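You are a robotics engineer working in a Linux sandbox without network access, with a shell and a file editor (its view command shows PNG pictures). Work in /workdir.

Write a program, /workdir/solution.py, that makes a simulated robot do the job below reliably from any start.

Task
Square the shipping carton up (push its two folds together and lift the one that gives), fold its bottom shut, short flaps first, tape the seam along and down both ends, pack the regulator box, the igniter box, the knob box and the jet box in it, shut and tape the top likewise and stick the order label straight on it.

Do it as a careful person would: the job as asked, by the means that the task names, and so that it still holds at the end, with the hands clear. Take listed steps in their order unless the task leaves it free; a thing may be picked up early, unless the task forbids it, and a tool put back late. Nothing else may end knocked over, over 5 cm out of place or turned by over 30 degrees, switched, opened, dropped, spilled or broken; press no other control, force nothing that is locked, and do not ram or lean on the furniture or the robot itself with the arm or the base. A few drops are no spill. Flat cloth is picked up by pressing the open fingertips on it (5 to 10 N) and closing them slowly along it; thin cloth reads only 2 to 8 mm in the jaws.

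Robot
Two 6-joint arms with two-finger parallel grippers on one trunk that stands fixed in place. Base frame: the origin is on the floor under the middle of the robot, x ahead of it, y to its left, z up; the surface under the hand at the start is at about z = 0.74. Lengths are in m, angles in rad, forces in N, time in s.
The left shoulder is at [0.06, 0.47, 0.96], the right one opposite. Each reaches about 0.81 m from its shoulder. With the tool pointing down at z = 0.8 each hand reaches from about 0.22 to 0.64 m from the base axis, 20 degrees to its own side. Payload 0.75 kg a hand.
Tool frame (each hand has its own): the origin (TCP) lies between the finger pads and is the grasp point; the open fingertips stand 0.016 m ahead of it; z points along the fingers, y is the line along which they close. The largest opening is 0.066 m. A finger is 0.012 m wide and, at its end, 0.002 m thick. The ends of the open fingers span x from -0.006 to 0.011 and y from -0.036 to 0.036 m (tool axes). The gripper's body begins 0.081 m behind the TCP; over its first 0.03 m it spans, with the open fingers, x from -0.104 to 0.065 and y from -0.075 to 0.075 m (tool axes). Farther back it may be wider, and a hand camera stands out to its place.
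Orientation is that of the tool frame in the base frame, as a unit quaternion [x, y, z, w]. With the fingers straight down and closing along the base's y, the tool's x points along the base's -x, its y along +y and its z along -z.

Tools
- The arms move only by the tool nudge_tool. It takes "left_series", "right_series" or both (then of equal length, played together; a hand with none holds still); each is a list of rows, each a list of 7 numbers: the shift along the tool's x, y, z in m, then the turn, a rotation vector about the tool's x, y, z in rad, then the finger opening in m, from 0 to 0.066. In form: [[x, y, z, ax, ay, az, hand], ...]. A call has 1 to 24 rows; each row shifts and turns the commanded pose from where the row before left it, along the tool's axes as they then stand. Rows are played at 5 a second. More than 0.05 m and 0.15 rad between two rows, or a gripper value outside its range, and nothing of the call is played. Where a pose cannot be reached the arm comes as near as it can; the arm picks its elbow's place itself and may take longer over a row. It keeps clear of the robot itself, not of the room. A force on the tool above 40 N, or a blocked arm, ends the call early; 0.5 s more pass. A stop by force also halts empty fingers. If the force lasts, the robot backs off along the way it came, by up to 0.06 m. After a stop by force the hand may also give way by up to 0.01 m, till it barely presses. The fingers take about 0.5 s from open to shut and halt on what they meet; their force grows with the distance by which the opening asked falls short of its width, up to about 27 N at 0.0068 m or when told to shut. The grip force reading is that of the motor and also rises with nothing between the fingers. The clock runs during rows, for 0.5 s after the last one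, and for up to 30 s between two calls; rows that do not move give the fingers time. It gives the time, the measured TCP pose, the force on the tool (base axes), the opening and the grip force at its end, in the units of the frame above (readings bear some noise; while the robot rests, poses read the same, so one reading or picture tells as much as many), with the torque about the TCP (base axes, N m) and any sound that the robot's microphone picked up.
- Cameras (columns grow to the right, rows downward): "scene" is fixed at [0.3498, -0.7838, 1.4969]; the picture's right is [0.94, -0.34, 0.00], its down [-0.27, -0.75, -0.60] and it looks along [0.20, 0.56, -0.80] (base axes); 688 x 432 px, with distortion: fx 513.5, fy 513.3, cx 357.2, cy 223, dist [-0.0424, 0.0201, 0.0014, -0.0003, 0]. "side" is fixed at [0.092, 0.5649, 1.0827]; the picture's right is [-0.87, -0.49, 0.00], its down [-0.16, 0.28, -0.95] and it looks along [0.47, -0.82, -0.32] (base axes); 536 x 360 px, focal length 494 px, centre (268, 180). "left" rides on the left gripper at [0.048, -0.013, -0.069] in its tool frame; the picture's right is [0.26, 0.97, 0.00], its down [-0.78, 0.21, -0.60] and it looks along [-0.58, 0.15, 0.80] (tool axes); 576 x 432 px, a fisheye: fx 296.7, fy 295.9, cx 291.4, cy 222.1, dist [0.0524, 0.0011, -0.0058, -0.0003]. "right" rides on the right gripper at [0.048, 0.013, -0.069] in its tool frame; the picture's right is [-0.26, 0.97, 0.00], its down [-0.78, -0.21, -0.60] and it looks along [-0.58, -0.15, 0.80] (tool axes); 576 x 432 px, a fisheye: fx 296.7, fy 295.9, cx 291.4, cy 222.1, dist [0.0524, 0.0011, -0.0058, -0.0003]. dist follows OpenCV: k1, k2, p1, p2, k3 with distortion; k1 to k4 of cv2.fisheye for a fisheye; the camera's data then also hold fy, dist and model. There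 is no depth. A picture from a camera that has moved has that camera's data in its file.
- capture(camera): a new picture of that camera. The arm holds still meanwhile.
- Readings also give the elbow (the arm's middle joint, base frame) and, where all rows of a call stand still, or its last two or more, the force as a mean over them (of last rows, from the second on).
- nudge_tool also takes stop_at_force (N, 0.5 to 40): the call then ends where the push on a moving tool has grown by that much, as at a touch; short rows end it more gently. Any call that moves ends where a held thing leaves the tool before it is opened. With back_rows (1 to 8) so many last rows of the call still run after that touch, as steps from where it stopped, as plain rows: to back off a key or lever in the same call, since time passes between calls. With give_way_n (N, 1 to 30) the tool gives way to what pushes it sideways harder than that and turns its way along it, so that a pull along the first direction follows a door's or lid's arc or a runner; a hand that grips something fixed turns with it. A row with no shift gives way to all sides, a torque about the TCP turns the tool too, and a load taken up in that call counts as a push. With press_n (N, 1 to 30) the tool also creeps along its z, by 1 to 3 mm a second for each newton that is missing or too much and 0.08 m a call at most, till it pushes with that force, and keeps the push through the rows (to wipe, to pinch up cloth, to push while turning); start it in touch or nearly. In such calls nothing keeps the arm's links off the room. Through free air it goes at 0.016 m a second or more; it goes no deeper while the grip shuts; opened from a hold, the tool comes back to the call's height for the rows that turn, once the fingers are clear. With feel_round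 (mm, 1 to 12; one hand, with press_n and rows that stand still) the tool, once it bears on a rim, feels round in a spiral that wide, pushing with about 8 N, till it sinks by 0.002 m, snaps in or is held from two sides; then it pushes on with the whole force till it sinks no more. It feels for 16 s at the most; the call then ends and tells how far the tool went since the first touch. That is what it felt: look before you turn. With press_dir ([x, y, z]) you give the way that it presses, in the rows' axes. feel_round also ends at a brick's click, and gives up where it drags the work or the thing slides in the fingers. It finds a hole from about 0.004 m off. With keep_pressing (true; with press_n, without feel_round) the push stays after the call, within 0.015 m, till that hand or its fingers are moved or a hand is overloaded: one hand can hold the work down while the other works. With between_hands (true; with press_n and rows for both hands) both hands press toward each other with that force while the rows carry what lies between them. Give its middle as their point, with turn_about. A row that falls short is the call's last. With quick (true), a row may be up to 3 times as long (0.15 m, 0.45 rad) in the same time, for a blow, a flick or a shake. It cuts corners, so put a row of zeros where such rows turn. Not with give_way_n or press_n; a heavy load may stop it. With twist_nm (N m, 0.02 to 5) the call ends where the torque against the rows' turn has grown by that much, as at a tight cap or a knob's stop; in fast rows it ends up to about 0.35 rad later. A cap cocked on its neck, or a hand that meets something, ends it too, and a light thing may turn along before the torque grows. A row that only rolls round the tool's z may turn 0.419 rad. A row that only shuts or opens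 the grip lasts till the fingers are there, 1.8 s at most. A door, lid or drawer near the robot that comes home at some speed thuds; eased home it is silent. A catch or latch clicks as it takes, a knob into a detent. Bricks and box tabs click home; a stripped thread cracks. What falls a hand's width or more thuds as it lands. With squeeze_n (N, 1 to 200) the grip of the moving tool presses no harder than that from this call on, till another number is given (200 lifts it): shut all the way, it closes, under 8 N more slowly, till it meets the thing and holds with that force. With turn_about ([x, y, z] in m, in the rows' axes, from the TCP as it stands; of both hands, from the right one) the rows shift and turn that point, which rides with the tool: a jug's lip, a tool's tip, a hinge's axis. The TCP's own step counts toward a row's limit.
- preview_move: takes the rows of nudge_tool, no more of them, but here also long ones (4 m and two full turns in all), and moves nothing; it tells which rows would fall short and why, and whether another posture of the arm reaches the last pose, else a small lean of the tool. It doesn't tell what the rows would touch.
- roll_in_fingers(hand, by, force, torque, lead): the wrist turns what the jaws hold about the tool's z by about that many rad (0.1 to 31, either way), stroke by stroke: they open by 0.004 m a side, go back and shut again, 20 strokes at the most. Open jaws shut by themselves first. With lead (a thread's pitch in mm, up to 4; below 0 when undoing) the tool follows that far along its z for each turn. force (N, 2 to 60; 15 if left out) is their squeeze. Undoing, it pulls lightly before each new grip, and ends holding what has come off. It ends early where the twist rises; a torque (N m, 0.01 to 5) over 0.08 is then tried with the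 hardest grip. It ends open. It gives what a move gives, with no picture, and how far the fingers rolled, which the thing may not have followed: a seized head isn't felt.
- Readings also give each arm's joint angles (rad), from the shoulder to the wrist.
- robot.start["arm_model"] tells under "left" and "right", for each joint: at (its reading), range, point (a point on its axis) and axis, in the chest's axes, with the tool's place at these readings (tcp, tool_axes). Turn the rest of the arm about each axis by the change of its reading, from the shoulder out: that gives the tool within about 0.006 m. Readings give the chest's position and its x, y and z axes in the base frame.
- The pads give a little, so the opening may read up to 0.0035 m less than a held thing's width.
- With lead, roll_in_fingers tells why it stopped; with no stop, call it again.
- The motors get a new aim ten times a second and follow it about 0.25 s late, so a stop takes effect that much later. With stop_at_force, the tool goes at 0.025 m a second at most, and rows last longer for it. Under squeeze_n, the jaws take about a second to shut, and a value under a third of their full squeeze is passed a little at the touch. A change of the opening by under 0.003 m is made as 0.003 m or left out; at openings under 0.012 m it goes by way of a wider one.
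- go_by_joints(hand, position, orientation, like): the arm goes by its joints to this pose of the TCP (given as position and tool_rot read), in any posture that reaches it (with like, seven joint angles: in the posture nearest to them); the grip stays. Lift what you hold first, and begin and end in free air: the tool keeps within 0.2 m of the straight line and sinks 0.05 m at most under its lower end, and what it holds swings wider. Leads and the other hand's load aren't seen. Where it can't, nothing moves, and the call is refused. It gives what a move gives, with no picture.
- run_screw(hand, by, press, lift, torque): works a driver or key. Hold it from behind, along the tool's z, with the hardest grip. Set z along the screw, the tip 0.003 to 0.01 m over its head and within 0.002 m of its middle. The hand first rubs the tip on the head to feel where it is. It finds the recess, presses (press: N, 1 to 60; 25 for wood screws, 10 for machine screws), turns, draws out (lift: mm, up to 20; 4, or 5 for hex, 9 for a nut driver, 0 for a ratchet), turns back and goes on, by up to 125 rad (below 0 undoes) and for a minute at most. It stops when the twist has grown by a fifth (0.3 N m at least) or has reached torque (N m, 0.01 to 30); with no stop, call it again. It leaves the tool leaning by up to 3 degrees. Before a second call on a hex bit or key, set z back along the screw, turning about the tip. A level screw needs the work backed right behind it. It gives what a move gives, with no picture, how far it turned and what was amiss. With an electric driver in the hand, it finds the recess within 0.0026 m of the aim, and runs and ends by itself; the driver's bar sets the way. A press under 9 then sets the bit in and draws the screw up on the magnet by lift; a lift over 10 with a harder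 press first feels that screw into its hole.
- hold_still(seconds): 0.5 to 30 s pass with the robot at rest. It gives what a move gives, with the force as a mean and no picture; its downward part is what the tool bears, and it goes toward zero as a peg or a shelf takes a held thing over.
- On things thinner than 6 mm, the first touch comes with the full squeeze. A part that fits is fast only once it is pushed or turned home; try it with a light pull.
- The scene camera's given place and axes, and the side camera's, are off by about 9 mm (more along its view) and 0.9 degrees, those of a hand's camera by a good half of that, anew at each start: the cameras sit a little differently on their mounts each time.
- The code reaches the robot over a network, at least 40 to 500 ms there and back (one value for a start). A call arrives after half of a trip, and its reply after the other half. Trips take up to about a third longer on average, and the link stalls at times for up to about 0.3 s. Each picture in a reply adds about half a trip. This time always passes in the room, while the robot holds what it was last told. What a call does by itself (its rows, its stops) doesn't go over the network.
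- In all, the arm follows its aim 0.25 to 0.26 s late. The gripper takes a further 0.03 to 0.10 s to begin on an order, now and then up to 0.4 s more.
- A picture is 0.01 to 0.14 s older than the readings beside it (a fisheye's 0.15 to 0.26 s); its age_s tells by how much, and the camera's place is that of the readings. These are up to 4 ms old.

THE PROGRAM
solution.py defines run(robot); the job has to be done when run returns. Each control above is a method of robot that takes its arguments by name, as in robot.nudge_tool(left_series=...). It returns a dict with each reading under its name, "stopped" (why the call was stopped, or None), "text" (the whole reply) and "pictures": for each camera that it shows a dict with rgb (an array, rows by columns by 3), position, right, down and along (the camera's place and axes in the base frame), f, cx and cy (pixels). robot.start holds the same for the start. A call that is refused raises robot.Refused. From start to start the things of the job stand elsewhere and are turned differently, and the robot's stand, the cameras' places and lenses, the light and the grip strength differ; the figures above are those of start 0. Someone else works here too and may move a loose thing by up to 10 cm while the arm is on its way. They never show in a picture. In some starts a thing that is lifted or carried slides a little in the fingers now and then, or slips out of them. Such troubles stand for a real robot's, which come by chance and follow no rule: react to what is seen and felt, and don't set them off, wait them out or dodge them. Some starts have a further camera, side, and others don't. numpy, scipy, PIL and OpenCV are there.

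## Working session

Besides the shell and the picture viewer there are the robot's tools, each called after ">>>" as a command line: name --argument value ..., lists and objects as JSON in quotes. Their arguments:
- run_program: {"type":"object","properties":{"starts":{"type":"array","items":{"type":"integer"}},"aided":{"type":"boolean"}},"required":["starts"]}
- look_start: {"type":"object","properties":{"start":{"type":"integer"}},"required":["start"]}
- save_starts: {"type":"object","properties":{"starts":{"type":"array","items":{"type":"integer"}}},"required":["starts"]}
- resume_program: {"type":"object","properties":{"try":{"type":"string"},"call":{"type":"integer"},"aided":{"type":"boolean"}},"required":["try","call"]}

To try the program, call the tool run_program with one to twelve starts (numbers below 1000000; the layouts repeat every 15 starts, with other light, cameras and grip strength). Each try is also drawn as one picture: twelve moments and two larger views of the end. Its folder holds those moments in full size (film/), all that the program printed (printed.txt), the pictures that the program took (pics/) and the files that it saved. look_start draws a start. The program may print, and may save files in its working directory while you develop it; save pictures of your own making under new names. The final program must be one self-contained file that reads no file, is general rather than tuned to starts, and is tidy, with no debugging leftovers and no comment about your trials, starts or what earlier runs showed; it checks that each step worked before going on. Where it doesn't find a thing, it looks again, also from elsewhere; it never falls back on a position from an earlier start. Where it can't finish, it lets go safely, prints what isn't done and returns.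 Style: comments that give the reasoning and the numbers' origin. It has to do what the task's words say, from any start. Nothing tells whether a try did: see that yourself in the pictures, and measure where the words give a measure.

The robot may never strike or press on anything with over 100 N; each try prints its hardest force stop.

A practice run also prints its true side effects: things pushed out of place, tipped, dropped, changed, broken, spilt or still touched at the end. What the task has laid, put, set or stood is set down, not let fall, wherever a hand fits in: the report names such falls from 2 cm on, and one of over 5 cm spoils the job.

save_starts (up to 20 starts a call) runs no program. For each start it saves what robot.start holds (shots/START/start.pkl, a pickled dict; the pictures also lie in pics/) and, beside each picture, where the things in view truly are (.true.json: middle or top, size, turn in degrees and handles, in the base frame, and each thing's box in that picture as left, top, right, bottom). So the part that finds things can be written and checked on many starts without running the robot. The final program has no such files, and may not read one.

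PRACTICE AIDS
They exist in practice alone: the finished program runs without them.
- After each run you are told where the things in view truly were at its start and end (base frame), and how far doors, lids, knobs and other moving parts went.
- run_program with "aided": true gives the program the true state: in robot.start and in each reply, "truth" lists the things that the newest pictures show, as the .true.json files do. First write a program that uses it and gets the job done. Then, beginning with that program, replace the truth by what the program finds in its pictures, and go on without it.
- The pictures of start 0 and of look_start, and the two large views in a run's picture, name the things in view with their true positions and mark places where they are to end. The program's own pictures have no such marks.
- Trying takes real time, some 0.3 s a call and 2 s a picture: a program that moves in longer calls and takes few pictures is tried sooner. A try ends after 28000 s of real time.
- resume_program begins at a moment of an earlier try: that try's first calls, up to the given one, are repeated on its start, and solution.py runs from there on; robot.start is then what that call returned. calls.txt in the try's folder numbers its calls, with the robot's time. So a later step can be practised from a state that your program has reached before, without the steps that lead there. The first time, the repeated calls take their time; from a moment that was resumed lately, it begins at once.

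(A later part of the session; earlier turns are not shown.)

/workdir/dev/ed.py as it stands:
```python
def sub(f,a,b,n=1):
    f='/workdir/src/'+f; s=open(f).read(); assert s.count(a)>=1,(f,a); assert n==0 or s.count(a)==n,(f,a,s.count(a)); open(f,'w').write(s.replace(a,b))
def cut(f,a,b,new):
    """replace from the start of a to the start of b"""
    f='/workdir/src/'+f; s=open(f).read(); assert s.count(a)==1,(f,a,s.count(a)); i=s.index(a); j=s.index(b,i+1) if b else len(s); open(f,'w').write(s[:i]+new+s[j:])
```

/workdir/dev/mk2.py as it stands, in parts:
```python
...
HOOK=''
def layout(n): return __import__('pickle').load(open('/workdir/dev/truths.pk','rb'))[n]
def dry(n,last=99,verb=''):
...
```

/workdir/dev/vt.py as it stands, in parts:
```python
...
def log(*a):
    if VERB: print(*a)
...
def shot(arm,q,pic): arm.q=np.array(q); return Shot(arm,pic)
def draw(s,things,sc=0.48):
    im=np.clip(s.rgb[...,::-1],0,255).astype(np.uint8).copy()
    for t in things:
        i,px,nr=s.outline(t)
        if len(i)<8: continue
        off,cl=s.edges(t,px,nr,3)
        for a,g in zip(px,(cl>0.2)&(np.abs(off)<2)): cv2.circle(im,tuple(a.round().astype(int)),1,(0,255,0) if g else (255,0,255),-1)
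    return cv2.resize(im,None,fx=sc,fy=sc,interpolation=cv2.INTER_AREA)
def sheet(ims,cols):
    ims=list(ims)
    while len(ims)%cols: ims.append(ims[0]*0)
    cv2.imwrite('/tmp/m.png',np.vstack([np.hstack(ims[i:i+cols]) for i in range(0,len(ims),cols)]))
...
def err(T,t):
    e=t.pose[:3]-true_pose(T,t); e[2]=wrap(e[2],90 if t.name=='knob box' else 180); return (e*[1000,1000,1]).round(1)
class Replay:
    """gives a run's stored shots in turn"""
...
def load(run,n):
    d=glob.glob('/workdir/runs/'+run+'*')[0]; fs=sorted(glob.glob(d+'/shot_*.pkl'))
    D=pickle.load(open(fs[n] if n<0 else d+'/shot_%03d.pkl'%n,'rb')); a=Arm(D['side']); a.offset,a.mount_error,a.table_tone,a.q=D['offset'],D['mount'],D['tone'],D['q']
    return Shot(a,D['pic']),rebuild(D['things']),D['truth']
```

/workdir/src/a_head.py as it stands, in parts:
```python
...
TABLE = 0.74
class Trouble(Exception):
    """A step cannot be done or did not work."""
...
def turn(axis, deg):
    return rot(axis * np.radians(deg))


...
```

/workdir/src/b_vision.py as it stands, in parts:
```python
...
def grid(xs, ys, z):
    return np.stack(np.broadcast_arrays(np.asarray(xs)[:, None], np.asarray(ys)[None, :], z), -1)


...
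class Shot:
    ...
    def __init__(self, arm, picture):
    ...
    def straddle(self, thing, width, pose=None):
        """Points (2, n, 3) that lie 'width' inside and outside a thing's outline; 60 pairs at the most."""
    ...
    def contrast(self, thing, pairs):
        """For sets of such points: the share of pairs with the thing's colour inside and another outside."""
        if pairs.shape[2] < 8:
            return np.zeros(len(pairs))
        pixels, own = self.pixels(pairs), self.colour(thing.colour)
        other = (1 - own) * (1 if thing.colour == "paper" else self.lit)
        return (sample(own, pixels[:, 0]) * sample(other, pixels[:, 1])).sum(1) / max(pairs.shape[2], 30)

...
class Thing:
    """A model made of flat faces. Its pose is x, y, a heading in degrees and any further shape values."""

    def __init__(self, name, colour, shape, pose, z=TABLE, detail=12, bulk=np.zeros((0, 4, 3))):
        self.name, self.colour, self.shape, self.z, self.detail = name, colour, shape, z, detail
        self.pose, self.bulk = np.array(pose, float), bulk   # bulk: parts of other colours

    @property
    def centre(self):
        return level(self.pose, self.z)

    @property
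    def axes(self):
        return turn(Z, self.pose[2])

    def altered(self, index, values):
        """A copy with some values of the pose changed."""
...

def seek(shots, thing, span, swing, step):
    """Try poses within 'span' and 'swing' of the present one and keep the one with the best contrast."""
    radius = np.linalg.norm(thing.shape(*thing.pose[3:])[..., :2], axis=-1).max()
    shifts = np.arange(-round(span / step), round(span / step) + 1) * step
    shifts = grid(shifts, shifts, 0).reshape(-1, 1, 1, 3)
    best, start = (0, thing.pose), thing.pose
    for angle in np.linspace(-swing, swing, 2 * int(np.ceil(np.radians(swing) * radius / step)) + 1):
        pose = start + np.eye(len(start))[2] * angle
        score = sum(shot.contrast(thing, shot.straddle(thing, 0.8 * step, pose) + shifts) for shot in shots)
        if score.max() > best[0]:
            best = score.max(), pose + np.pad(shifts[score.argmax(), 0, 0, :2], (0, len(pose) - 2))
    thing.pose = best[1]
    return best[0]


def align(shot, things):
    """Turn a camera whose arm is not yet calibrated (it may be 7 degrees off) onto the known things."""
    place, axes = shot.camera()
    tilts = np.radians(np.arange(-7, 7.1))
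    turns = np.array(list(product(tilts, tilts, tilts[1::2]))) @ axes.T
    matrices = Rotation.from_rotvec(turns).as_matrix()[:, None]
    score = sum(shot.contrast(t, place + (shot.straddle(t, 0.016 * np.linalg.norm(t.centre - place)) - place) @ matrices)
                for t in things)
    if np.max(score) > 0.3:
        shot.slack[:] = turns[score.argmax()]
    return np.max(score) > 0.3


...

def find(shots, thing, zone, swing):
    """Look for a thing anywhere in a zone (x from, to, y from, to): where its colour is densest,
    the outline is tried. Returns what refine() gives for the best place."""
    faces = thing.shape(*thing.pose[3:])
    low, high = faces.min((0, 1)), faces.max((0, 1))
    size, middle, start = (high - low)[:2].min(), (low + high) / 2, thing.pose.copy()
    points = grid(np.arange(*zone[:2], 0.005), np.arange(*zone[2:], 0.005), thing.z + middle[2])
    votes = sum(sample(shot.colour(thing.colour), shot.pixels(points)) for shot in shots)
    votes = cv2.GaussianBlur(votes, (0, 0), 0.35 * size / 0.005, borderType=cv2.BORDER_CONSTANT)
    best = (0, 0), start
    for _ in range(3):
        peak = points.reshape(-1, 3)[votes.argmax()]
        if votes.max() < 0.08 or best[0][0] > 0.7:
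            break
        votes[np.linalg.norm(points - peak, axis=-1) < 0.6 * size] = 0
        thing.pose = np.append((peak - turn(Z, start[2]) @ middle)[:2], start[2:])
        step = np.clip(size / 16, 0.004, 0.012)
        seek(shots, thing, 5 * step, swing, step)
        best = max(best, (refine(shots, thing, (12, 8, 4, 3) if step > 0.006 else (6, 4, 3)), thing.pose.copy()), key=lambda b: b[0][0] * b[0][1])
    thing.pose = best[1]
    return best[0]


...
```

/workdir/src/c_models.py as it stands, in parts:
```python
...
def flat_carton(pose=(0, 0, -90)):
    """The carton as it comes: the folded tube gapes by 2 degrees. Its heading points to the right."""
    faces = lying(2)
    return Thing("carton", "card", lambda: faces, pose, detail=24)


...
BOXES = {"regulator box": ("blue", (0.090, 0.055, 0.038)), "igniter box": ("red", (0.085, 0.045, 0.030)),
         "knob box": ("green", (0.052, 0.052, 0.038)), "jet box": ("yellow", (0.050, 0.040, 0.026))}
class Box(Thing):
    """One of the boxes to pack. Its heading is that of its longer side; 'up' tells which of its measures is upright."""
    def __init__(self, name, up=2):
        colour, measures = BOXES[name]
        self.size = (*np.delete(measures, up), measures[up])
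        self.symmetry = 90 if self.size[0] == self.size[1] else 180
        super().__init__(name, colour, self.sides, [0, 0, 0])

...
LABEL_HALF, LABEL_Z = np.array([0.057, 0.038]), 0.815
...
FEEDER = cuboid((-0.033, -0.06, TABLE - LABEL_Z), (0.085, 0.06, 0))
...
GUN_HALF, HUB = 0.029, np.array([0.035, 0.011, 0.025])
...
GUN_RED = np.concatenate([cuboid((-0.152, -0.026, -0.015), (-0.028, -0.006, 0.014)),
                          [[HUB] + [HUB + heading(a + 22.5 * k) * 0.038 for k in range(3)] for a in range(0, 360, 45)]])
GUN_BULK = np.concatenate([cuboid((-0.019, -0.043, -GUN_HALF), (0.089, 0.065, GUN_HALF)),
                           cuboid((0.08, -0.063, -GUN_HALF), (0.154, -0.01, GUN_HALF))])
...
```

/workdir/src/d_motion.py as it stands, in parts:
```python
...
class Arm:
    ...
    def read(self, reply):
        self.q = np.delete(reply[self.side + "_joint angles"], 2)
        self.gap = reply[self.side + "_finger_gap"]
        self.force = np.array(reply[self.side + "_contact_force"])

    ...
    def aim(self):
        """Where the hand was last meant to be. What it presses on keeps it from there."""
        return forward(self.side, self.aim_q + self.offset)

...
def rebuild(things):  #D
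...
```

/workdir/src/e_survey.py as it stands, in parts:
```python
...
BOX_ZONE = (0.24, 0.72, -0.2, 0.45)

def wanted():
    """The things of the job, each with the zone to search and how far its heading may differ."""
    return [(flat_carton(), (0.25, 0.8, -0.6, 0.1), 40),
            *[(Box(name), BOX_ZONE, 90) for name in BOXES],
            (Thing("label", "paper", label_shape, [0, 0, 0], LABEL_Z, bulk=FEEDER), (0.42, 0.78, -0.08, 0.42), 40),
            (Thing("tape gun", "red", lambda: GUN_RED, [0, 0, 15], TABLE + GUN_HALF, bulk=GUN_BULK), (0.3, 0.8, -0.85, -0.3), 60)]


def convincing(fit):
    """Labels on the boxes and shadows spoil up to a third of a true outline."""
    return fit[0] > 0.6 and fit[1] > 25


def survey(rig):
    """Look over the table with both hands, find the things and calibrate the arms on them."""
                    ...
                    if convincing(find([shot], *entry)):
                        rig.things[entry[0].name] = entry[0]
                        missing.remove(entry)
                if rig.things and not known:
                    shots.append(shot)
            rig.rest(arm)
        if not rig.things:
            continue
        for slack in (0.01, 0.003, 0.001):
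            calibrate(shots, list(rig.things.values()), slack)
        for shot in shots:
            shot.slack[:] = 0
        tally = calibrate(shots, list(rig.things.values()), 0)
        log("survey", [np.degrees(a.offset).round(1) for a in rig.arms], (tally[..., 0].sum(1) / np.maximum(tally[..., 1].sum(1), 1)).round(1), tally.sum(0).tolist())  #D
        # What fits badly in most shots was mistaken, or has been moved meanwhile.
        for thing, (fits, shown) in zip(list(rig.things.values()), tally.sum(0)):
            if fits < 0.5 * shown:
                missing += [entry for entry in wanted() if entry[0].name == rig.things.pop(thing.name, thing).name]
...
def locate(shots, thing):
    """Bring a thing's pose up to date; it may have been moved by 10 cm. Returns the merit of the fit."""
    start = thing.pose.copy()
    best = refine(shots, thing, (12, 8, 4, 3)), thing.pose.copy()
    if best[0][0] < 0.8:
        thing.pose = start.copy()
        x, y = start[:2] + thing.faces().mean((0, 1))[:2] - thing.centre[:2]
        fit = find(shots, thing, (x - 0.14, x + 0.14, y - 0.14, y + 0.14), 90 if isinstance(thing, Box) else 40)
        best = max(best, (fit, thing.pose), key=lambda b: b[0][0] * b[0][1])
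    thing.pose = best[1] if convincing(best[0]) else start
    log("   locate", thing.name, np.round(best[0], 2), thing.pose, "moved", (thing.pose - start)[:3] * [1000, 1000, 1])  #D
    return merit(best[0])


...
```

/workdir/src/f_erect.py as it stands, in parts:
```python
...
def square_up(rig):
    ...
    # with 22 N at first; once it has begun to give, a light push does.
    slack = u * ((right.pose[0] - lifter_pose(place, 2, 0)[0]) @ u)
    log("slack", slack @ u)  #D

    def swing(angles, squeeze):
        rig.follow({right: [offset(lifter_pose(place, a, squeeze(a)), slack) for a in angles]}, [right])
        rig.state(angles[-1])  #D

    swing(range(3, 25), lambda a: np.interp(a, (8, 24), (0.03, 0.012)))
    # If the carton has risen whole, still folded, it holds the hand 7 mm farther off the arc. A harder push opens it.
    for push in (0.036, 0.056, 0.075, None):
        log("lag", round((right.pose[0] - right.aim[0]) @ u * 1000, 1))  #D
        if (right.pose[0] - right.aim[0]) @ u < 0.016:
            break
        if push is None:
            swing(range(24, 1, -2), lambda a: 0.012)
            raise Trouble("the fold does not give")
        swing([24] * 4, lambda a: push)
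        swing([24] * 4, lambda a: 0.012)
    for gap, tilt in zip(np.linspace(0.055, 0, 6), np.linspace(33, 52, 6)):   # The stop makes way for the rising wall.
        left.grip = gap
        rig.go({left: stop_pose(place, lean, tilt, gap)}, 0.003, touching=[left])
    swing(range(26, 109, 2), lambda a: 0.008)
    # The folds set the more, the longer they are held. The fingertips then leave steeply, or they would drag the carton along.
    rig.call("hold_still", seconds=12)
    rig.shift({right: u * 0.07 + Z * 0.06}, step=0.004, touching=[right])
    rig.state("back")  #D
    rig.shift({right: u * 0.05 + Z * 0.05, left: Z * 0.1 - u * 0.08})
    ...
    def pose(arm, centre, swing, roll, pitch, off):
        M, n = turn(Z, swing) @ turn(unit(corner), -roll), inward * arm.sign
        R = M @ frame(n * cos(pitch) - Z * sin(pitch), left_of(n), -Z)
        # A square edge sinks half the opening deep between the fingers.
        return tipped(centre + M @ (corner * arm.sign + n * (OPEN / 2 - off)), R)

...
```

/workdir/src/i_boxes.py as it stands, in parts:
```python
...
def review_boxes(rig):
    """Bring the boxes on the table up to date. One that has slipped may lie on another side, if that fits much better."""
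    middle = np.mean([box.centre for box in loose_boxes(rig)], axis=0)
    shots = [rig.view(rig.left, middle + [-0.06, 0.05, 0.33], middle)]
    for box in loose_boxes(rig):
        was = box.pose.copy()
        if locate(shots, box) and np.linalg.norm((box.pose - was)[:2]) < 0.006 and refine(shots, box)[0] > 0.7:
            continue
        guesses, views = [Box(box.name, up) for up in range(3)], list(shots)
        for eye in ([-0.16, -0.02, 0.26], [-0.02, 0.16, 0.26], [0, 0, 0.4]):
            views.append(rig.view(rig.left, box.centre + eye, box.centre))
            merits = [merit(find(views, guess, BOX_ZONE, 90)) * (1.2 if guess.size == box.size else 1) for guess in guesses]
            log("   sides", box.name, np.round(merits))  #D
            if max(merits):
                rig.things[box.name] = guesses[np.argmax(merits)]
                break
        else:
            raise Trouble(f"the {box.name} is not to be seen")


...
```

```bash
cd /workdir && python3 - <<'E'
exec(open('/workdir/dev/ed.py').read())
f='f_erect.py'
cut(f,"    swing(range(3, 25), lambda a: np.interp(a, (8, 24)","    for gap, tilt in zip(",'''    for push in (0.035, 0.05, 0.06):
        swing(range(3, 25), lambda a: np.interp(a, (3, 5, 12, 24), (0.026, push, push, 0.012)))
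        # If the carton has risen whole, still folded, it holds the hand 7 mm farther off the arc.
        log("lag", round((right.pose[0] - right.aim[0]) @ u * 1000, 1))  #D
        if (right.pose[0] - right.aim[0]) @ u < 0.016:
            break
        swing(range(24, 1, -2), lambda a: 0.016)
    else:
        raise Trouble("the fold does not give")
''')
E
RUN=094_start3 dev/lg 'SAVED'; RUN=094_start12 dev/lg 'SAVED'; RUN=094_start0 dev/lg 'SAVED';RUN=094_start1 dev/lg 'SAVED'; dev/cfg "('094',1)" 2 dev/gs.py; RUN=094_start12 dev/lg 'tape gun|^shot [1-7] |survey' 250 | head -9
cat > /tmp/t.py <<'E'
exec(open('/workdir/dev/vt.py').read())
things=rebuild(pickle.load(open(f'/workdir/runs/094_start12/state_0.pkl','rb'))[0]); print(things['tape gun'].pose)
things=rebuild(pickle.load(open(f'/workdir/runs/094_start12/state_5.pkl','rb'))[0]); print(things['tape gun'].pose)
ref=pickle.load(open(f'/workdir/runs/094_start12/state_0.pkl','rb'))[2][1]; ims=[]
for n in (2,3,36):
    s=load('094_start12',n)[0]; s.arm.offset,s.arm.mount_error=ref['offset'],ref['mount_error']; ims.append(draw(s,[things['tape gun']],0.6))
sheet(ims,3)
E
python3 /tmp/t.py
```

```text
SAVED 0 094_start3 call 47
SAVED 1 094_start3 call 105
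SAVED 2 094_start3 call 235
SAVED 3 094_start3 call 251
SAVED 4 094_start3 call 264
SAVED 5 094_start3 call 342
SAVED gun 094_start3 call 371
SAVED gun 094_start3 call 452
SAVED gun 094_start3 call 534
SAVED gun 094_start3 call 621
SAVED 0 094_start12 call 47
SAVED 1 094_start12 call 104
SAVED 2 094_start12 call 141
SAVED 3 094_start12 call 156
SAVED 4 094_start12 call 169
SAVED 5 094_start12 call 220
SAVED 0 094_start0 call 47
SAVED 1 094_start0 call 133
SAVED 2 094_start0 call 178
SAVED 3 094_start0 call 192
SAVED 4 094_start0 call 206
SAVED 5 094_start0 call 232
SAVED gun 094_start0 call 260
SAVED gun 094_start0 call 336
SAVED gun 094_start0 call 427
SAVED gun 094_start0 call 510
SAVED gun 094_start0 call 599
SAVED 0 094_start1 call 47
SAVED 1 094_start1 call 102
SAVED 2 094_start1 call 139
SAVED 3 094_start1 call 155
SAVED 4 094_start1 call 169
SAVED 5 094_start1 call 196
SAVED gun 094_start1 call 225
SAVED gun 094_start1 call 312
shot 1 right [0.73 0.08 1.38 -0.34 1.73 -1.03]
shot 2 right [-0.12 0.35 1.07 0.01 1.92 -0.04]
shot 3 right [-0.21 0.46 1.15 0.11 1.73 -1.83]
shot 4 right [-0.78 -0.1 2.2 0.82 1.39 -0.32]
shot 5 right [0.05 0.16 1.64 0.63 1.28 1.55]
shot 6 right [0.98 0.15 1.61 -0.41 1.12 2.89]
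shot 7 right [0.76 0.62 0.83 0.25 1.63 -0.12]
survey [array([0.9, 0.5, -0.3, -1.1, 0.9, -0.1]), array([0.3, -0.1, 0.2, -0.7, 2.4, -1.3])] [0.8 0.7 0.6 0.7 0.8 0.8 0.8 0.8 0.7 0.8 0.8 0.7 0.7] [[373, 434], [1498, 2043], [299, 311], [257, 396], [268, 309], [203, 270], [219, 403]]
 locate tape gun [0.66 66] [0.503 -0.6 58.666] moved [0.477 -1.927 -2.117]
[ 0.502 -0.598 60.783]
[ 0.502 -0.598 60.783]
```

View /tmp/m.png

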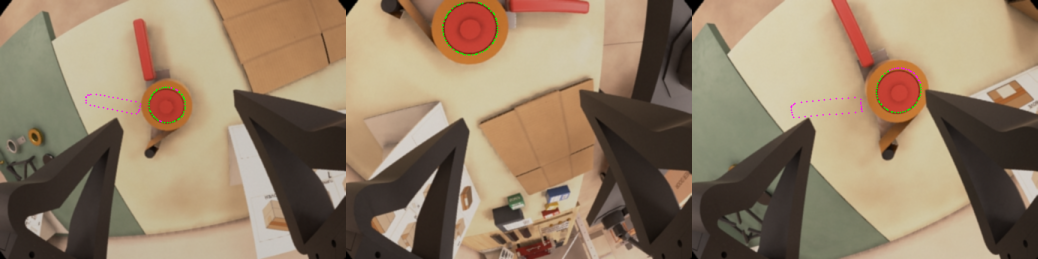

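```bash
cd /workdir && python3 - <<'E'
exec(open('/workdir/dev/ed.py').read())
f='b_vision.py'
cut(f,"    def __init__(self, name, colour, shape, pose, z=TABLE","    @property\n    def centre",'''    def __init__(self, name, colour, shape, pose, z=TABLE, detail=12, swing=40, bulk=np.zeros((0, 4, 3)), heart=None):
        self.name, self.colour, self.shape, self.z, self.detail = name, colour, shape, z, detail
        self.pose, self.swing = np.array(pose, float), swing   # swing: how far a search tries other headings
        self.bulk, self.heart = bulk, heart   # parts of other colours; where its own is densest, if not in the middle

''')
cut(f,"def seek(shots","def align",'''def seek(shots, thing, spot, heart, step):
    """Try poses that put a thing's heart within five steps of a spot, and keep the one with the best contrast."""
    radius = np.linalg.norm((thing.shape(*thing.pose[3:]) - heart)[..., :2], axis=-1).max()
    shifts = grid(np.arange(-5, 6) * step, np.arange(-5, 6) * step, 0).reshape(-1, 1, 1, 3)
    best = 0, thing.pose
    for course in thing.pose[2] + np.linspace(-1, 1, 2 * int(np.radians(thing.swing) * radius / step) + 3) * thing.swing:
        pose = np.array([*(spot - turn(Z, course) @ heart)[:2], course, *thing.pose[3:]])
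        score = sum(shot.contrast(thing, shot.straddle(thing, 0.8 * step, pose) + shifts) for shot in shots)
        if score.max() > best[0]:
            best = score.max(), pose + np.pad(shifts[score.argmax(), 0, 0, :2], (0, len(pose) - 2))
    thing.pose = best[1]


''')
sub(f,"def find(shots, thing, zone, swing):","def find(shots, thing, zone):")
sub(f,'''    size, middle, start = (high - low)[:2].min(), (low + high) / 2, thing.pose.copy()
    points = grid(np.arange(*zone[:2], 0.005), np.arange(*zone[2:], 0.005), thing.z + middle[2])''','''    size, heart, start = (high - low)[:2].min(), (low + high) / 2 if thing.heart is None else thing.heart, thing.pose.copy()
    points = grid(np.arange(*zone[:2], 0.005), np.arange(*zone[2:], 0.005), thing.z + heart[2])''')
sub(f,'''        thing.pose = np.append((peak - turn(Z, start[2]) @ middle)[:2], start[2:])
        step = np.clip(size / 16, 0.004, 0.012)
        seek(shots, thing, 5 * step, swing, step)
''','''        thing.pose, step = start.copy(), np.clip(size / 16, 0.004, 0.012)
        seek(shots, thing, peak, heart, step)
''')
f='c_models.py'
sub(f,"super().__init__(name, colour, self.sides, [0, 0, 0])","super().__init__(name, colour, self.sides, [0, 0, 0], swing=self.symmetry / 2)")
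f='e_survey.py'
cut(f,"def wanted():","def convincing",'''def wanted():
    """The things of the job, each with the zone to search."""
    label = Thing("label", "paper", label_shape, [0, 0, 0], LABEL_Z, bulk=FEEDER)
    gun = Thing("tape gun", "red", lambda: GUN_RED, [0, 0, 15], TABLE + GUN_HALF, swing=90, bulk=GUN_BULK, heart=HUB)
    return [(flat_carton(), (0.25, 0.8, -0.6, 0.1)), *[(Box(name), BOX_ZONE) for name in BOXES],
            (label, (0.42, 0.78, -0.08, 0.42)), (gun, (0.3, 0.8, -0.85, -0.3))]


''')
sub(f,"(x - 0.14, x + 0.14, y - 0.14, y + 0.14), 90 if isinstance(thing, Box) else 40)","(x - 0.16, x + 0.16, y - 0.16, y + 0.16))")
sub(f,'''        for slack in (0.01, 0.003, 0.001):
''','''        for thing in rig.things.values():   # A first sighting may have shown only part of it.
            locate(shots, thing)
        for slack in (0.01, 0.003, 0.001):
''')
sub('i_boxes.py',"find(views, guess, BOX_ZONE, 90)","find(views, guess, BOX_ZONE)")
E
grep -n "find(\|seek(" src/*.py; sed -n 30,60p dev/vt.py
cat > dev/sv.py <<'E'
"""replay the survey of runs"""
exec(open('/workdir/dev/vt.py').read())
TT=pickle.load(open('/workdir/dev/truths.pk','rb'))
for run in sys.argv[1:]:
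    r=Replay(run); t=time.time(); T=TT[int(run.split('start')[1])%15]
    try: survey(r)
    except Exception as e: print(run,'FAILED',repr(e)); continue
    E={k:err(T,v) for k,v in r.things.items() if k!='carton'}; m=np.median([e for e in E.values()],axis=0)*[1,1,0]
    print(run,round(time.time()-t),m[:2],*[f"{k[:3]}{(e-m).round().astype(int).tolist()}" for k,e in E.items()],r.things['carton'].pose)
E
```

```text
src/b_vision.py:203:def seek(shots, thing, spot, heart, step):
src/b_vision.py:273:def find(shots, thing, zone):
src/b_vision.py:289:        seek(shots, thing, peak, heart, step)
src/e_survey.py:41:                    if convincing(find([shot], *entry)):
src/e_survey.py:62:            if convincing(find(shots[-14:], *entry)):
src/e_survey.py:112:        fit = find(shots, thing, (x - 0.16, x + 0.16, y - 0.16, y + 0.16))
src/i_boxes.py:153:            merits = [merit(find(views, guess, BOX_ZONE)) * (1.2 if guess.size == box.size else 1) for guess in guesses]
    def view(s,arm,*a):
        d=pickle.load(open(s.files.pop(0),'rb')); s.T.update(d['truth']); s.shots.append(shot(arm,d['q'],d['pic'])); return s.shots[-1]
def load(run,n):
    d=glob.glob('/workdir/runs/'+run+'*')[0]; fs=sorted(glob.glob(d+'/shot_*.pkl'))
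    D=pickle.load(open(fs[n] if n<0 else d+'/shot_%03d.pkl'%n,'rb')); a=Arm(D['side']); a.offset,a.mount_error,a.table_tone,a.q=D['offset'],D['mount'],D['tone'],D['q']
    return Shot(a,D['pic']),rebuild(D['things']),D['truth']
```

```bash
cd /workdir && sed -i "s|d=glob.glob('/workdir/runs/'+run+'\*')\[0\]|d=sorted(glob.glob('/workdir/runs/'+run+'*'))[0]|" dev/vt.py; ls -d runs/06[0-4]* | tr '\n' ' '; cd /tmp; (python3 /workdir/dev/sv.py 094_start12 094_start0 094_start1 094_start3 062_start8 062_start9 > /tmp/a.txt 2>&1 &  python3 /workdir/dev/sv.py 062_start10 062_start11 062_start12 062_start13 062_start14 091_start8 > /tmp/b.txt 2>&1; wait); cat /tmp/a.txt /tmp/b.txt; cd /workdir; dev/cfg "('094',1)" 2 dev/gs.py
```

```text
runs/060_start20 runs/060_start3 runs/060_start8 runs/061_start0 runs/061_start1 runs/061_start2 runs/061_start3 runs/061_start4 runs/061_start5 runs/061_start6 runs/061_start7 runs/062_start10 runs/062_start11 runs/062_start12 runs/062_start13 runs/062_start14 runs/062_start8 runs/062_start9 runs/063_start12 runs/063_start13 runs/063_start3 runs/063_start8 runs/064_start0 runs/064_start12 runs/064_start13 runs/064_start3 094_start12 21 [-7.4  -1.75] reg[0, 0, 0] tap[-1, 3, 0] lab[0, -1, 0] ign[2, 0, 0] jet[2, 0, 0] kno[-1, 1, -1] [  0.376  -0.103 -80.903]
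094_start0 15 [-4.   -2.75] reg[0, 0, 0] lab[0, 0, 0] tap[-4, 2, 0] ign[1, 0, 0] kno[-2, 0, -1] jet[1, -1, 0] [  0.562  -0.259 -93.433]
094_start1 16 [-1.05  0.8 ] reg[1, -1, 0] kno[0, 0, 0] lab[-2, -1, 1] tap[2, 2, 0] ign[-1, 0, 0] jet[0, 0, -1] [  0.404  -0.046 -90.981]
094_start3 18 [-8.65 -1.05] reg[0, 0, 0] kno[0, 0, 0] tap[4, 3, 0] lab[-1, -1, 0] ign[2, 0, 0] jet[0, -1, 0] [  0.445  -0.133 -89.832]
062_start8 14 [ 2.35 -2.7 ] reg[0, 0, 1] lab[-2, 0, 0] tap[1, 4, 0] ign[-1, 0, 0] kno[0, 0, 0] jet[0, 0, 0] [  0.442  -0.168 -84.352]
062_start9 14 [-3.1  -3.95] reg[0, 1, 0] ign[-1, 0, -1] kno[2, 0, -1] lab[0, -1, 0] tap[-1, 2, 0] jet[1, 0, 0] [  0.449  -0.136 -90.309]
062_start10 17 [-5.6  -2.05] reg[0, 1, 0] tap[0, 0, 0] kno[-1, 0, -1] jet[-1, 0, 0] lab[0, 0, 0] ign[1, 0, 0] [  0.441  -0.143 -91.949]
062_start11 16 [-0.9  0.1] reg[0, 1, 0] ign[0, 0, 0] lab[-1, 0, 0] tap[2, 2, 0] kno[0, 0, 0] jet[0, -1, -1] [  0.418  -0.261 -84.173]
062_start12 17 [-7.4  -1.75] reg[0, 0, 0] tap[-2, 3, 0] lab[0, -1, 0] ign[2, 0, 0] jet[1, 0, 0] kno[-1, 1, -1] [  0.376  -0.103 -80.917]
062_start13 16 [-6.6   6.15] reg[2, -1, 0] ign[0, -2, 0] lab[0, 1, 0] tap[7, 1, 0] kno[0, -1, 0] jet[0, 1, 0] [   0.493   -0.239 -105.832]
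062_start14 15 [-5.7  -4.75] reg[0, 0, 0] tap[1, 3, 0] ign[0, 0, 0] kno[0, 0, 0] jet[0, 0, 0] lab[0, 0, 0] [  0.422  -0.147 -71.159]
091_start8 14 [ 2.25 -2.9 ] reg[0, 0, 0] lab[-2, 0, 0] tap[2, 4, 0] ign[-1, 0, 0] kno[0, 0, 0] jet[0, 0, 0] [  0.441  -0.168 -84.375]
```

>>> resume_program --try "094_start3" --call 105 --aided true

```text
start 3: the program ran to its end; ended at 303 s after 40 calls; force stops 0; side effects: none; picture: runs/095_start3/film.png
truly, at the start (base frame, m): shipping carton middle [0.454, -0.134, 0.742], turned -90.0 degrees; regulator box middle [0.306, 0.097, 0.759], turned -164.0 degrees; shipping carton inside top [0.409, -0.134, 0.828], turned -90.0 degrees; igniter box middle [0.399, 0.242, 0.755], turned -28.0 degrees; knob box middle [0.455, 0.037, 0.759], turned 141.0 degrees; jet box middle [0.523, 0.246, 0.753], turned -146.0 degrees; order label middle [0.574, 0.142, 0.815], turned -90.0 degrees; shipping carton front bottom flap middle [0.36, -0.134, 0.742], turned to 0.0 degrees (shut 90.0, open 0.0); shipping carton left bottom flap middle [0.364, -0.098, 0.749], turned to 0.0 degrees (shut 90.0, open 0.0); shipping carton back bottom flap middle [0.36, -0.303, 0.752], turned to 0.0 degrees (shut 90.0, open 0.0); shipping carton left wall middle [0.454, -0.098, 0.749], turned to 2.0 degrees (shut 90.0, open 0.0); shipping carton back wall middle [0.454, -0.303, 0.752], turned to 178.0 degrees (shut 90.0, open 0.0); shipping carton right bottom flap middle [0.364, -0.339, 0.745], turned to -0.0 degrees (shut 90.0, open 0.0); shipping carton right wall middle [0.454, -0.339, 0.745], turned to 2.0 degrees (shut 90.0, open 0.0); shipping carton front top flap middle [0.548, -0.134, 0.742], turned to 0.0 degrees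 (shut 90.0, open 0.0); shipping carton left top flap middle [0.544, -0.098, 0.749], turned to 0.0 degrees (shut 90.0, open 0.0)
truly, at the end (base frame, m): shipping carton middle [0.474, -0.171, 0.742], turned -78.0 degrees; regulator box middle [0.31, 0.182, 0.759], turned 0.0 degrees; shipping carton inside top [0.43, -0.181, 0.828], turned -78.0 degrees; igniter box middle [0.399, 0.242, 0.755], turned -28.0 degrees; knob box middle [0.46, 0.165, 0.759], turned -150.0 degrees; jet box middle [0.517, 0.242, 0.753], turned -90.0 degrees; order label middle [0.574, 0.142, 0.815], turned -90.0 degrees; rack post middle [0.489, 0.443, 0.806], turned -90.0 degrees; shipping carton right bottom flap middle [0.411, -0.305, 0.828], turned to -0.0 degrees (shut 90.0, open 0.0); shipping carton back bottom flap middle [0.38, -0.182, 0.915], turned to 0.0 degrees (shut 90.0, open 0.0); brass thumb nut middle [0.36, 0.493, 0.761], turned -90.0 degrees; brass thumb nut middle [0.416, 0.493, 0.761], turned -90.0 degrees; brass thumb nut middle [0.304, 0.493, 0.761], turned -90.0 degrees; short burner tube middle [0.39, 0.564, 0.749], turned -89.0 degrees; parts board middle [0.399, 0.469, 0.753], turned -90.0 degrees; shipping carton right wall middle [0.499, -0.285, 0.829], turned to 93.2 degrees (shut 90.0, open 0.0)
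truly, parts that move: shipping carton front bottom flap turns from 90 (shut) to 0 (open) degrees: 0 at the start, 0 to 0.5 on the way, 0.5 at the end; shipping carton left bottom flap turns from 90 (shut) to 0 (open) degrees: 0 at the start, 0 to 0.4 on the way, 0.3 at the end; shipping carton back bottom flap turns from 90 (shut) to 0 (open) degrees: 0 at the start, 0 to 0 on the way, 0 at the end; shipping carton left wall turns from 90 (shut) to 0 (open) degrees: 2 at the start, 2 to 135 on the way, 93.2 at the end; shipping carton back wall turns from 90 (shut) to 0 (open) degrees: 178 at the start, 45 to 178 on the way, 86.8 at the end; shipping carton right bottom flap turns from 90 (shut) to 0 (open) degrees: -0 at the start, -0 to -0 on the way, -0 at the end; shipping carton right wall turns from 90 (shut) to 0 (open) degrees: 2 at the start, 2 to 135 on the way, 93.2 at the end; shipping carton front top flap turns from 90 (shut) to 0 (open) degrees: 0 at the start, 0 to 0 on the way, 0 at the end
```

```bash
cd /workdir && dev/lg '.' 150 | sed -n '/slack/,$p' | grep -v "travel\|shot\|jaws\|locate" | grep -v "g 66" | head -40
```

```text
slack -0.0010572296857935762
247 r [0.492 -0.408 0.82] miss [2 -13 -1] [-1 0 -1] F [0 -6 -3] g 0.0
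 >> 24 [0.46, -0.13, 0.743] -77.0 0 lw=23 rw=23
lag 13.0
248 l [0.41 -0.033 0.769] miss [3 -1 4] [-1 0 0] F [4 -3 0] g 55.0
250 l [0.409 -0.028 0.768] miss [3 -2 4] [0 0 0] F [5 -3 -2] g 44.2
251 l [0.407 -0.021 0.764] miss [3 -1 4] [-1 0 0] F [4 -2 -1] g 33.3
252 l [0.406 -0.017 0.761] miss [3 -2 4] [-1 0 0] F [4 0 -1] g 22.4
254 l [0.405 -0.013 0.758] miss [4 -3 6] [-1 -1 0] F [-1 3 7] g 11.2
255 l [0.406 -0.01 0.756] miss [5 -4 8] [-2 0 0] F [1 2 9] g 5.1
265 r [0.456 -0.216 0.873] miss [11 -20 4] [-1 -1 -1] F [-8 -19 11] g 0.0
 >> 108 [0.476, -0.178, 0.755] -77.0 6 lw=135 rw=135
284 r [0.461 -0.266 0.927] miss [1 -1 -2] [-1 0 0] F [0 0 -4] g 0.0
 >> back [0.474, -0.171, 0.742] -78.0 0 lw=101 rw=101
286 r [0.47 -0.313 0.976] miss [-1 0 -3] [0 0 0] F [0 0 -4] g 0.0
286 l [0.38 0.07 0.846] miss [-2 -2 -2] [0 0 0] F [4 -4 -4] g 0.0
289 l [0.392 0.017 1.048] miss [1 1 -1] [0 0 0] F [-7 8 -4] g 65.9
292 r [0.398 -0.351 1.045] miss [2 -1 0] [0 0 0] F [8 0 2] g 65.9
 scores [270 0 0 0 0]
 >> truth [0.474, -0.171, 0.742] -78.0 0 lw=93 rw=93
SAVED 2 095_start3 call 142
300 l [0.366 0.506 1.193] miss [2 2 -4] [-1 0 0] F [4 0 5] g 65.9
303 r [0.361 -0.503 1.195] miss [-2 0 0] [0 0 0] F [2 -1 -3] g 65.9
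```

```bash
cd /workdir; wc -l src/*; ls dev; cat dev/cfg; cat src/h_tape.py
```

```text
   169 src/a_head.py
   305 src/b_vision.py
   120 src/c_models.py
   392 src/d_motion.py
   152 src/e_survey.py
   268 src/f_erect.py
   141 src/g_flaps.py
   185 src/h_tape.py
   249 src/i_boxes.py
    69 src/j_label.py
    57 src/y_run.py
  2107 total
L.py
ar.py
build
cal1.pkl
cal1.py
cal2.py
cal3.py
cal4.py
cal5.py
cam0.py
cfg
crop
e1.py
e10.py
e11.py
e12.py
e13.py
e14.py
e15.py
e16.py
e17.py
e18.py
e19.py
e2.py
e20.py
e21.py
e22.py
e23.py
e24.py
e25.py
e26.py
e27.py
e28.py
e29.py
e3.py
e30.py
e31.py
e32.py
e33.py
e34.py
e3b.py
e3c.py
e4.py
e5.py
e6.py
e7.py
e8.py
e9.py
ed.py
edges.json
gm1.py
gs.py
gun0.py
lg
lib0.py
lib1.py
map1.py
mk
mk2.py
mock.py
mont.py
pk1.py
pk2.py
pm
s1.py
scan.py
sf.py
ss.py
steps0.py
stow0.py
sv.py
sv1.py
sv2.py
tp.py
truths.pk
vis0.py
vt.py
x1.py
x2.py
#!/bin/bash
# cfg RESUME LAST [extra files]
cd /workdir; echo "RESUME, LAST = $1, $2  #D" > /tmp/cfg.py; shift; shift; dev/build /tmp/cfg.py "$@"
# ------------------------------------------------------------------- taping

SWING_SPOT = np.array([0.43, -0.52, 0])   # where the hand turns the gun round, clear of the carton
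AIMING = (-0.11, 0.045, -14)              # where the roller is shown to the left camera

# The right hand on the gun's handle, close to the head, in the gun's axes. Its slant keeps
# it off the roll, and keeps the wrist from coming straight in the middle of the seam.
GUN_GRIP = np.array([-0.04, -0.016, -0.004]), frame([sin(36), 0, -cos(36)], -Y)


def gun_axes(carton, lean):
    """The gun hanging head down over the seam and leaning forward."""
    a, b = -Z * cos(lean) - carton.t * sin(lean), Z * sin(lean) - carton.t * cos(lean)
    return np.column_stack([a, b, np.cross(a, b)])


def roller_pose(carton, grip, along, up, lean, aside=0.0, heel=0.0):
    """The hand's pose that brings the gun's roller to a place on the seam."""
    G = turn(carton.t, heel) @ gun_axes(carton, lean)
    return carton.at(along, aside, up) + G @ (grip[0] - ROLLER), G @ grip[1]


def gun_way(place):
    """From the gun at rest to the gun hanging ready. It is stood on its head (193 mm from the grip) before
    it is lifted: held level, it would twist in the fingers."""
    def raised(point, pitch, course, up):
        return level(point, TABLE + 0.193 * sin(pitch) + 0.025 * cos(pitch) + up), turn(Z, course) @ turn(Y, pitch) @ GUN_GRIP[1]

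    start, last = level(place) + turn(Z, place[2]) @ GUN_GRIP[0], COURSE + 90
    return ([raised(start + (SWING_SPOT - start) * s, 50 * s, place[2] + (30 - place[2]) * s, 0.008 * (s > 0))
             for s in np.linspace(0, 1, 11)],
            [raised(SWING_SPOT, np.interp(course, (110, last), (50, 90)), course, np.interp(course, (30, 50), (0.008, 0.06)))
             for course in np.linspace(30, last, 16)])


def fetch_gun(rig):
    arm, gun = rig.right, rig.things["tape gun"]
    sight(rig, arm, gun)
    lift, swing = gun_way(gun.pose)
    rig.approach(arm, [(0, [offset(lift[0], Z * 0.12)] + lift + swing + [roller_pose(rig.things["carton"], GUN_GRIP, *AIMING)], None)], 0.05)
    confirm(rig, arm, gun)
    lift, swing = gun_way(gun.pose)
    rig.go({arm: offset(lift[0], Z * 0.05)}, exact=True)
    rig.go({arm: lift[0]}, 0.01, exact=True)
    rig.grasp(arm, gun, 0.015, 0.036)
    if rig.gun_home is None:   # It is set already if the gun has slipped away from its place.
        rig.gun_home = gun.pose.copy()
    rig.follow({arm: through(lift, 0.012, 0.06)}, [arm])
    rig.follow({arm: through(swing, 0.02, 0.1)})


def stow_gun(rig):
    arm = rig.right
    lift, swing = gun_way(rig.gun_home)
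    rig.shift({arm: Z * 0.12 - rig.things["carton"].v * 0.05})
    rig.go({arm: (level(swing[-1][0], arm.aim[0][2]), swing[-1][1])}, 0.03)
    rig.follow({arm: through([arm.aim] + swing[::-1], 0.02, 0.1)})
    rig.follow({arm: through(lift[::-1], 0.012, 0.06)}, [arm])
    rig.release(arm, 0.05)
    rig.things["tape gun"].pose, rig.gun_home = rig.gun_home, None
    rig.go({arm: offset(arm.aim, Z * 0.08, 0.05)})


def gun_miss(shot, carton, along, up, lean):
    """From a picture taken along the seam: how far the roller lies beside the seam and above
    the place that it was sent to, and by what angle (rad) the gun hangs over to that side."""
    steps = np.arange(-60, 61)[:, None, None] * 0.001

    def tape_round(spot):
        middle = carton.at(along, 0, up) + gun_axes(carton, lean) @ (spot - ROLLER)
        return sample(shot.colour("tape"), shot.pixels(middle + steps * carton.v + steps.swapaxes(0, 1) * Z))

    # The tape round the roller is 48 mm wide, with other colours beside it and below.
    band = np.pad(np.ones((49, 19), np.float32), ((6, 6), (6, 0)))
    match = cv2.matchTemplate(tape_round(ROLLER - Y * 0.008), band, cv2.TM_CCOEFF_NORMED)
    i, j = np.unravel_index(match.argmax(), match.shape)
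    roll = tape_round(np.array([0.062, -0.036, 0]))[:, 50:70].mean(1) > 0.5   # its face, 80 mm above the roller
    if match.max() < 0.5 or not 30 < roll.sum() < 65:
        raise Trouble("the gun is not over the seam")
    # The seam is the one dark line on the top.
    top = carton.at(along + 0.045) + steps[35:86] * carton.v + steps[40:81].swapaxes(0, 1) * carton.t
    bright = sample(shot.tone, shot.pixels(top))[..., 2].mean(1)
    dip = (bright[:-10] + bright[10:]) / 2 - bright[5:-5]
    seam = (dip.argmax() - 20) * (dip.max() > 0.08)
    log("   roller", i - 30, j - 42, "seam", seam, "tilt", np.degrees((i + 30 - np.flatnonzero(roll).mean()) / 80).round(1), match.max().round(2), roll.sum(), dip.max().round(2))  #D
    return (i - 30 - seam) * 0.001, (j - 42) * 0.001, (i + 30 - np.flatnonzero(roll).mean()) / 80


def aim_gun(rig):
    """The gun turns and slides in the fingers, and its tape takes only within 15 mm of the seam and about 5 degrees
    of straight. So the camera of the hand that holds the flaps measures it. Returns the true grip."""
    carton, (left, right), grip = rig.things["carton"], rig.arms, GUN_GRIP
    rig.shift({left: -Z * 0.012}, touching=[left])
    rig.go({right: (level(right.aim[0], roller_pose(carton, grip, *AIMING)[0][2]), right.aim[1])})
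    for _ in range(4):
        rig.go({right: roller_pose(carton, grip, *AIMING)}, exact=True)
        aside, up, tilt = gun_miss(rig.look(left), carton, *AIMING)
        M = rot(-Y * tilt)
        grip = ROLLER + M @ (grip[0] - ROLLER + X * up + Z * aside), M @ grip[1]
        rig.held = grip; rig.state()  #D
        if np.hypot(aside, up) < 0.006 and abs(tilt) < 0.04:
            break
    return grip


def run_tape(rig, grip):
    """One stroke: up the far end wall, along the seam and down the near end wall, where the blade cuts.
    The left hand holds the flaps until the tape does, and then keeps the carton from sliding.
    Tape that takes is heard to rip off the roll. Returns whether it was laid in one piece."""
    carton, (left, right) = rig.things["carton"], rig.arms

    def roll(*keys, step=0.006):
        rig.heard = ""
        rig.follow({right: through([right.aim] + [roller_pose(carton, grip, *key) for key in keys], step, 0.05)}, [right])
        rig.state(keys[-1])  #D
        return rig.heard

    def steady(across, up):
        away = carton.t * cos(63) + carton.v * sin(63)
        return tipped(carton.at(0, across, up), frame(-Z - away, left_of(away), Z))

    roll((-0.15, 0.03, -22), step=0.012)
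    rig.go({right: roller_pose(carton, grip, -0.15, -0.038, -26)}, 0.012, exact=True)
    # The roller meets an end wall 0.1355 from the middle. Pressed there, it sags by 0.8 of what it is aimed beyond.
    for along in (-0.104, -0.094, -0.084):
        sag = 0.8 * (along + 0.127)
        if "rip" in roll((along, sag - 0.048, -26)):
            break
    far = roll((along + 0.003, sag - 0.006, -26))
    # Pressed on the top, the hand gives way by 5 mm and 2.5 degrees toward the far side.
    give = -0.004, 2.5
    # The roller passes the corners in the air: pressed over them, it would twist the gun in the fingers.
    top = roll((-0.142, 0, -24), (-0.136, 0.022, -18), (-0.116, 0.022, -10), (-0.116, -0.003, -8, *give))
    top += roll((-0.05, -0.003, 2, *give))
    rig.shift({left: Z * 0.065})
    left.grip = 0
    rig.go({left: steady(0.062, 0.02)}, exact=True)
    rig.go({left: steady(0.062, -0.026)}, 0.006, [left])
    top += roll((0.02, -0.003, 8, *give))
    top += roll((0.116, -0.003, 18, *give))
    top += roll((0.12, 0.022, 22), (0.146, 0.016, 42), (0.15, -0.008, 58))
    rig.go({left: steady(0.012, -0.028)}, 0.01, [left])   # In line with the push, so that the carton does not turn.
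    for along in (0.1, 0.09, 0.08):
        sag = 0.5 * (0.1 - along)
        near = roll((0.128, -0.008, 58), (along, sag - 0.006, 58), step=0.004) + roll((along, sag - 0.016, 58))
        if "rip" in near:
            break
    roll((along, sag - 0.034, 58))
    roll((0.14, -0.042, 48), (0.155, -0.046, 20), (0.165, -0.046, 8))
    roll((0.24, -0.046, 8))
    log("stroke", *[h.replace("heard:", "") + " |" for h in (far, top, near)])  #D
    return "rip" in far and "rip" in near and "snap" not in top + near


def seal(rig):
    """Fold the long flaps and tape them. Whatever happens meanwhile, the gun goes back to its place."""
    carton, rig.strip_whole = rig.things["carton"], False
    fold_long_flaps(rig)
    locate([rig.view(rig.right, carton.at(-0.24, -0.1, 0.24), carton.centre)], carton)
    fetch_gun(rig)
    rig.save("gun")  #D
    try:
        rig.strip_whole = run_tape(rig, aim_gun(rig))
    finally:
        rig.shift({rig.left: Z * 0.1 + carton.v * 0.05})
        rig.rest(rig.left)
        if rig.right.held:
            stow_gun(rig)


def sealed(rig):
    """Whether one strip of tape is seen along the whole seam and 30 mm or more down both end walls.
    Glare hides its colour from some sides, so each spot counts by the shot that shows it best."""
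    carton = rig.things["carton"]
    carton, shots = examine(rig, carton.altered(slice(4, 8), 90), carton.altered(slice(4, 8), (50, 90, 50, 90)))
    lines = [([carton.at(along) for along in np.arange(-0.116, 0.117, 0.004)], shots)]
    for arm in rig.arms:
        shots.append(rig.view(arm, carton.at(0.27 * arm.sign, -0.02, 0.11), carton.at(0.1 * arm.sign)))
        lines.append(([carton.at(0.1235 * arm.sign, 0, -down) for down in np.arange(0.01, 0.031, 0.002)], shots[-1:]))
    shares = [(np.max([sample(shot.colour("tape"), shot.pixels(np.array(line))) for shot in seeing], axis=0) > 0.5).mean()
              for line, seeing in lines]
    log("taped", np.round(shares, 2), rig.strip_whole)  #D
    return rig.strip_whole and min(shares) > 0.7
```

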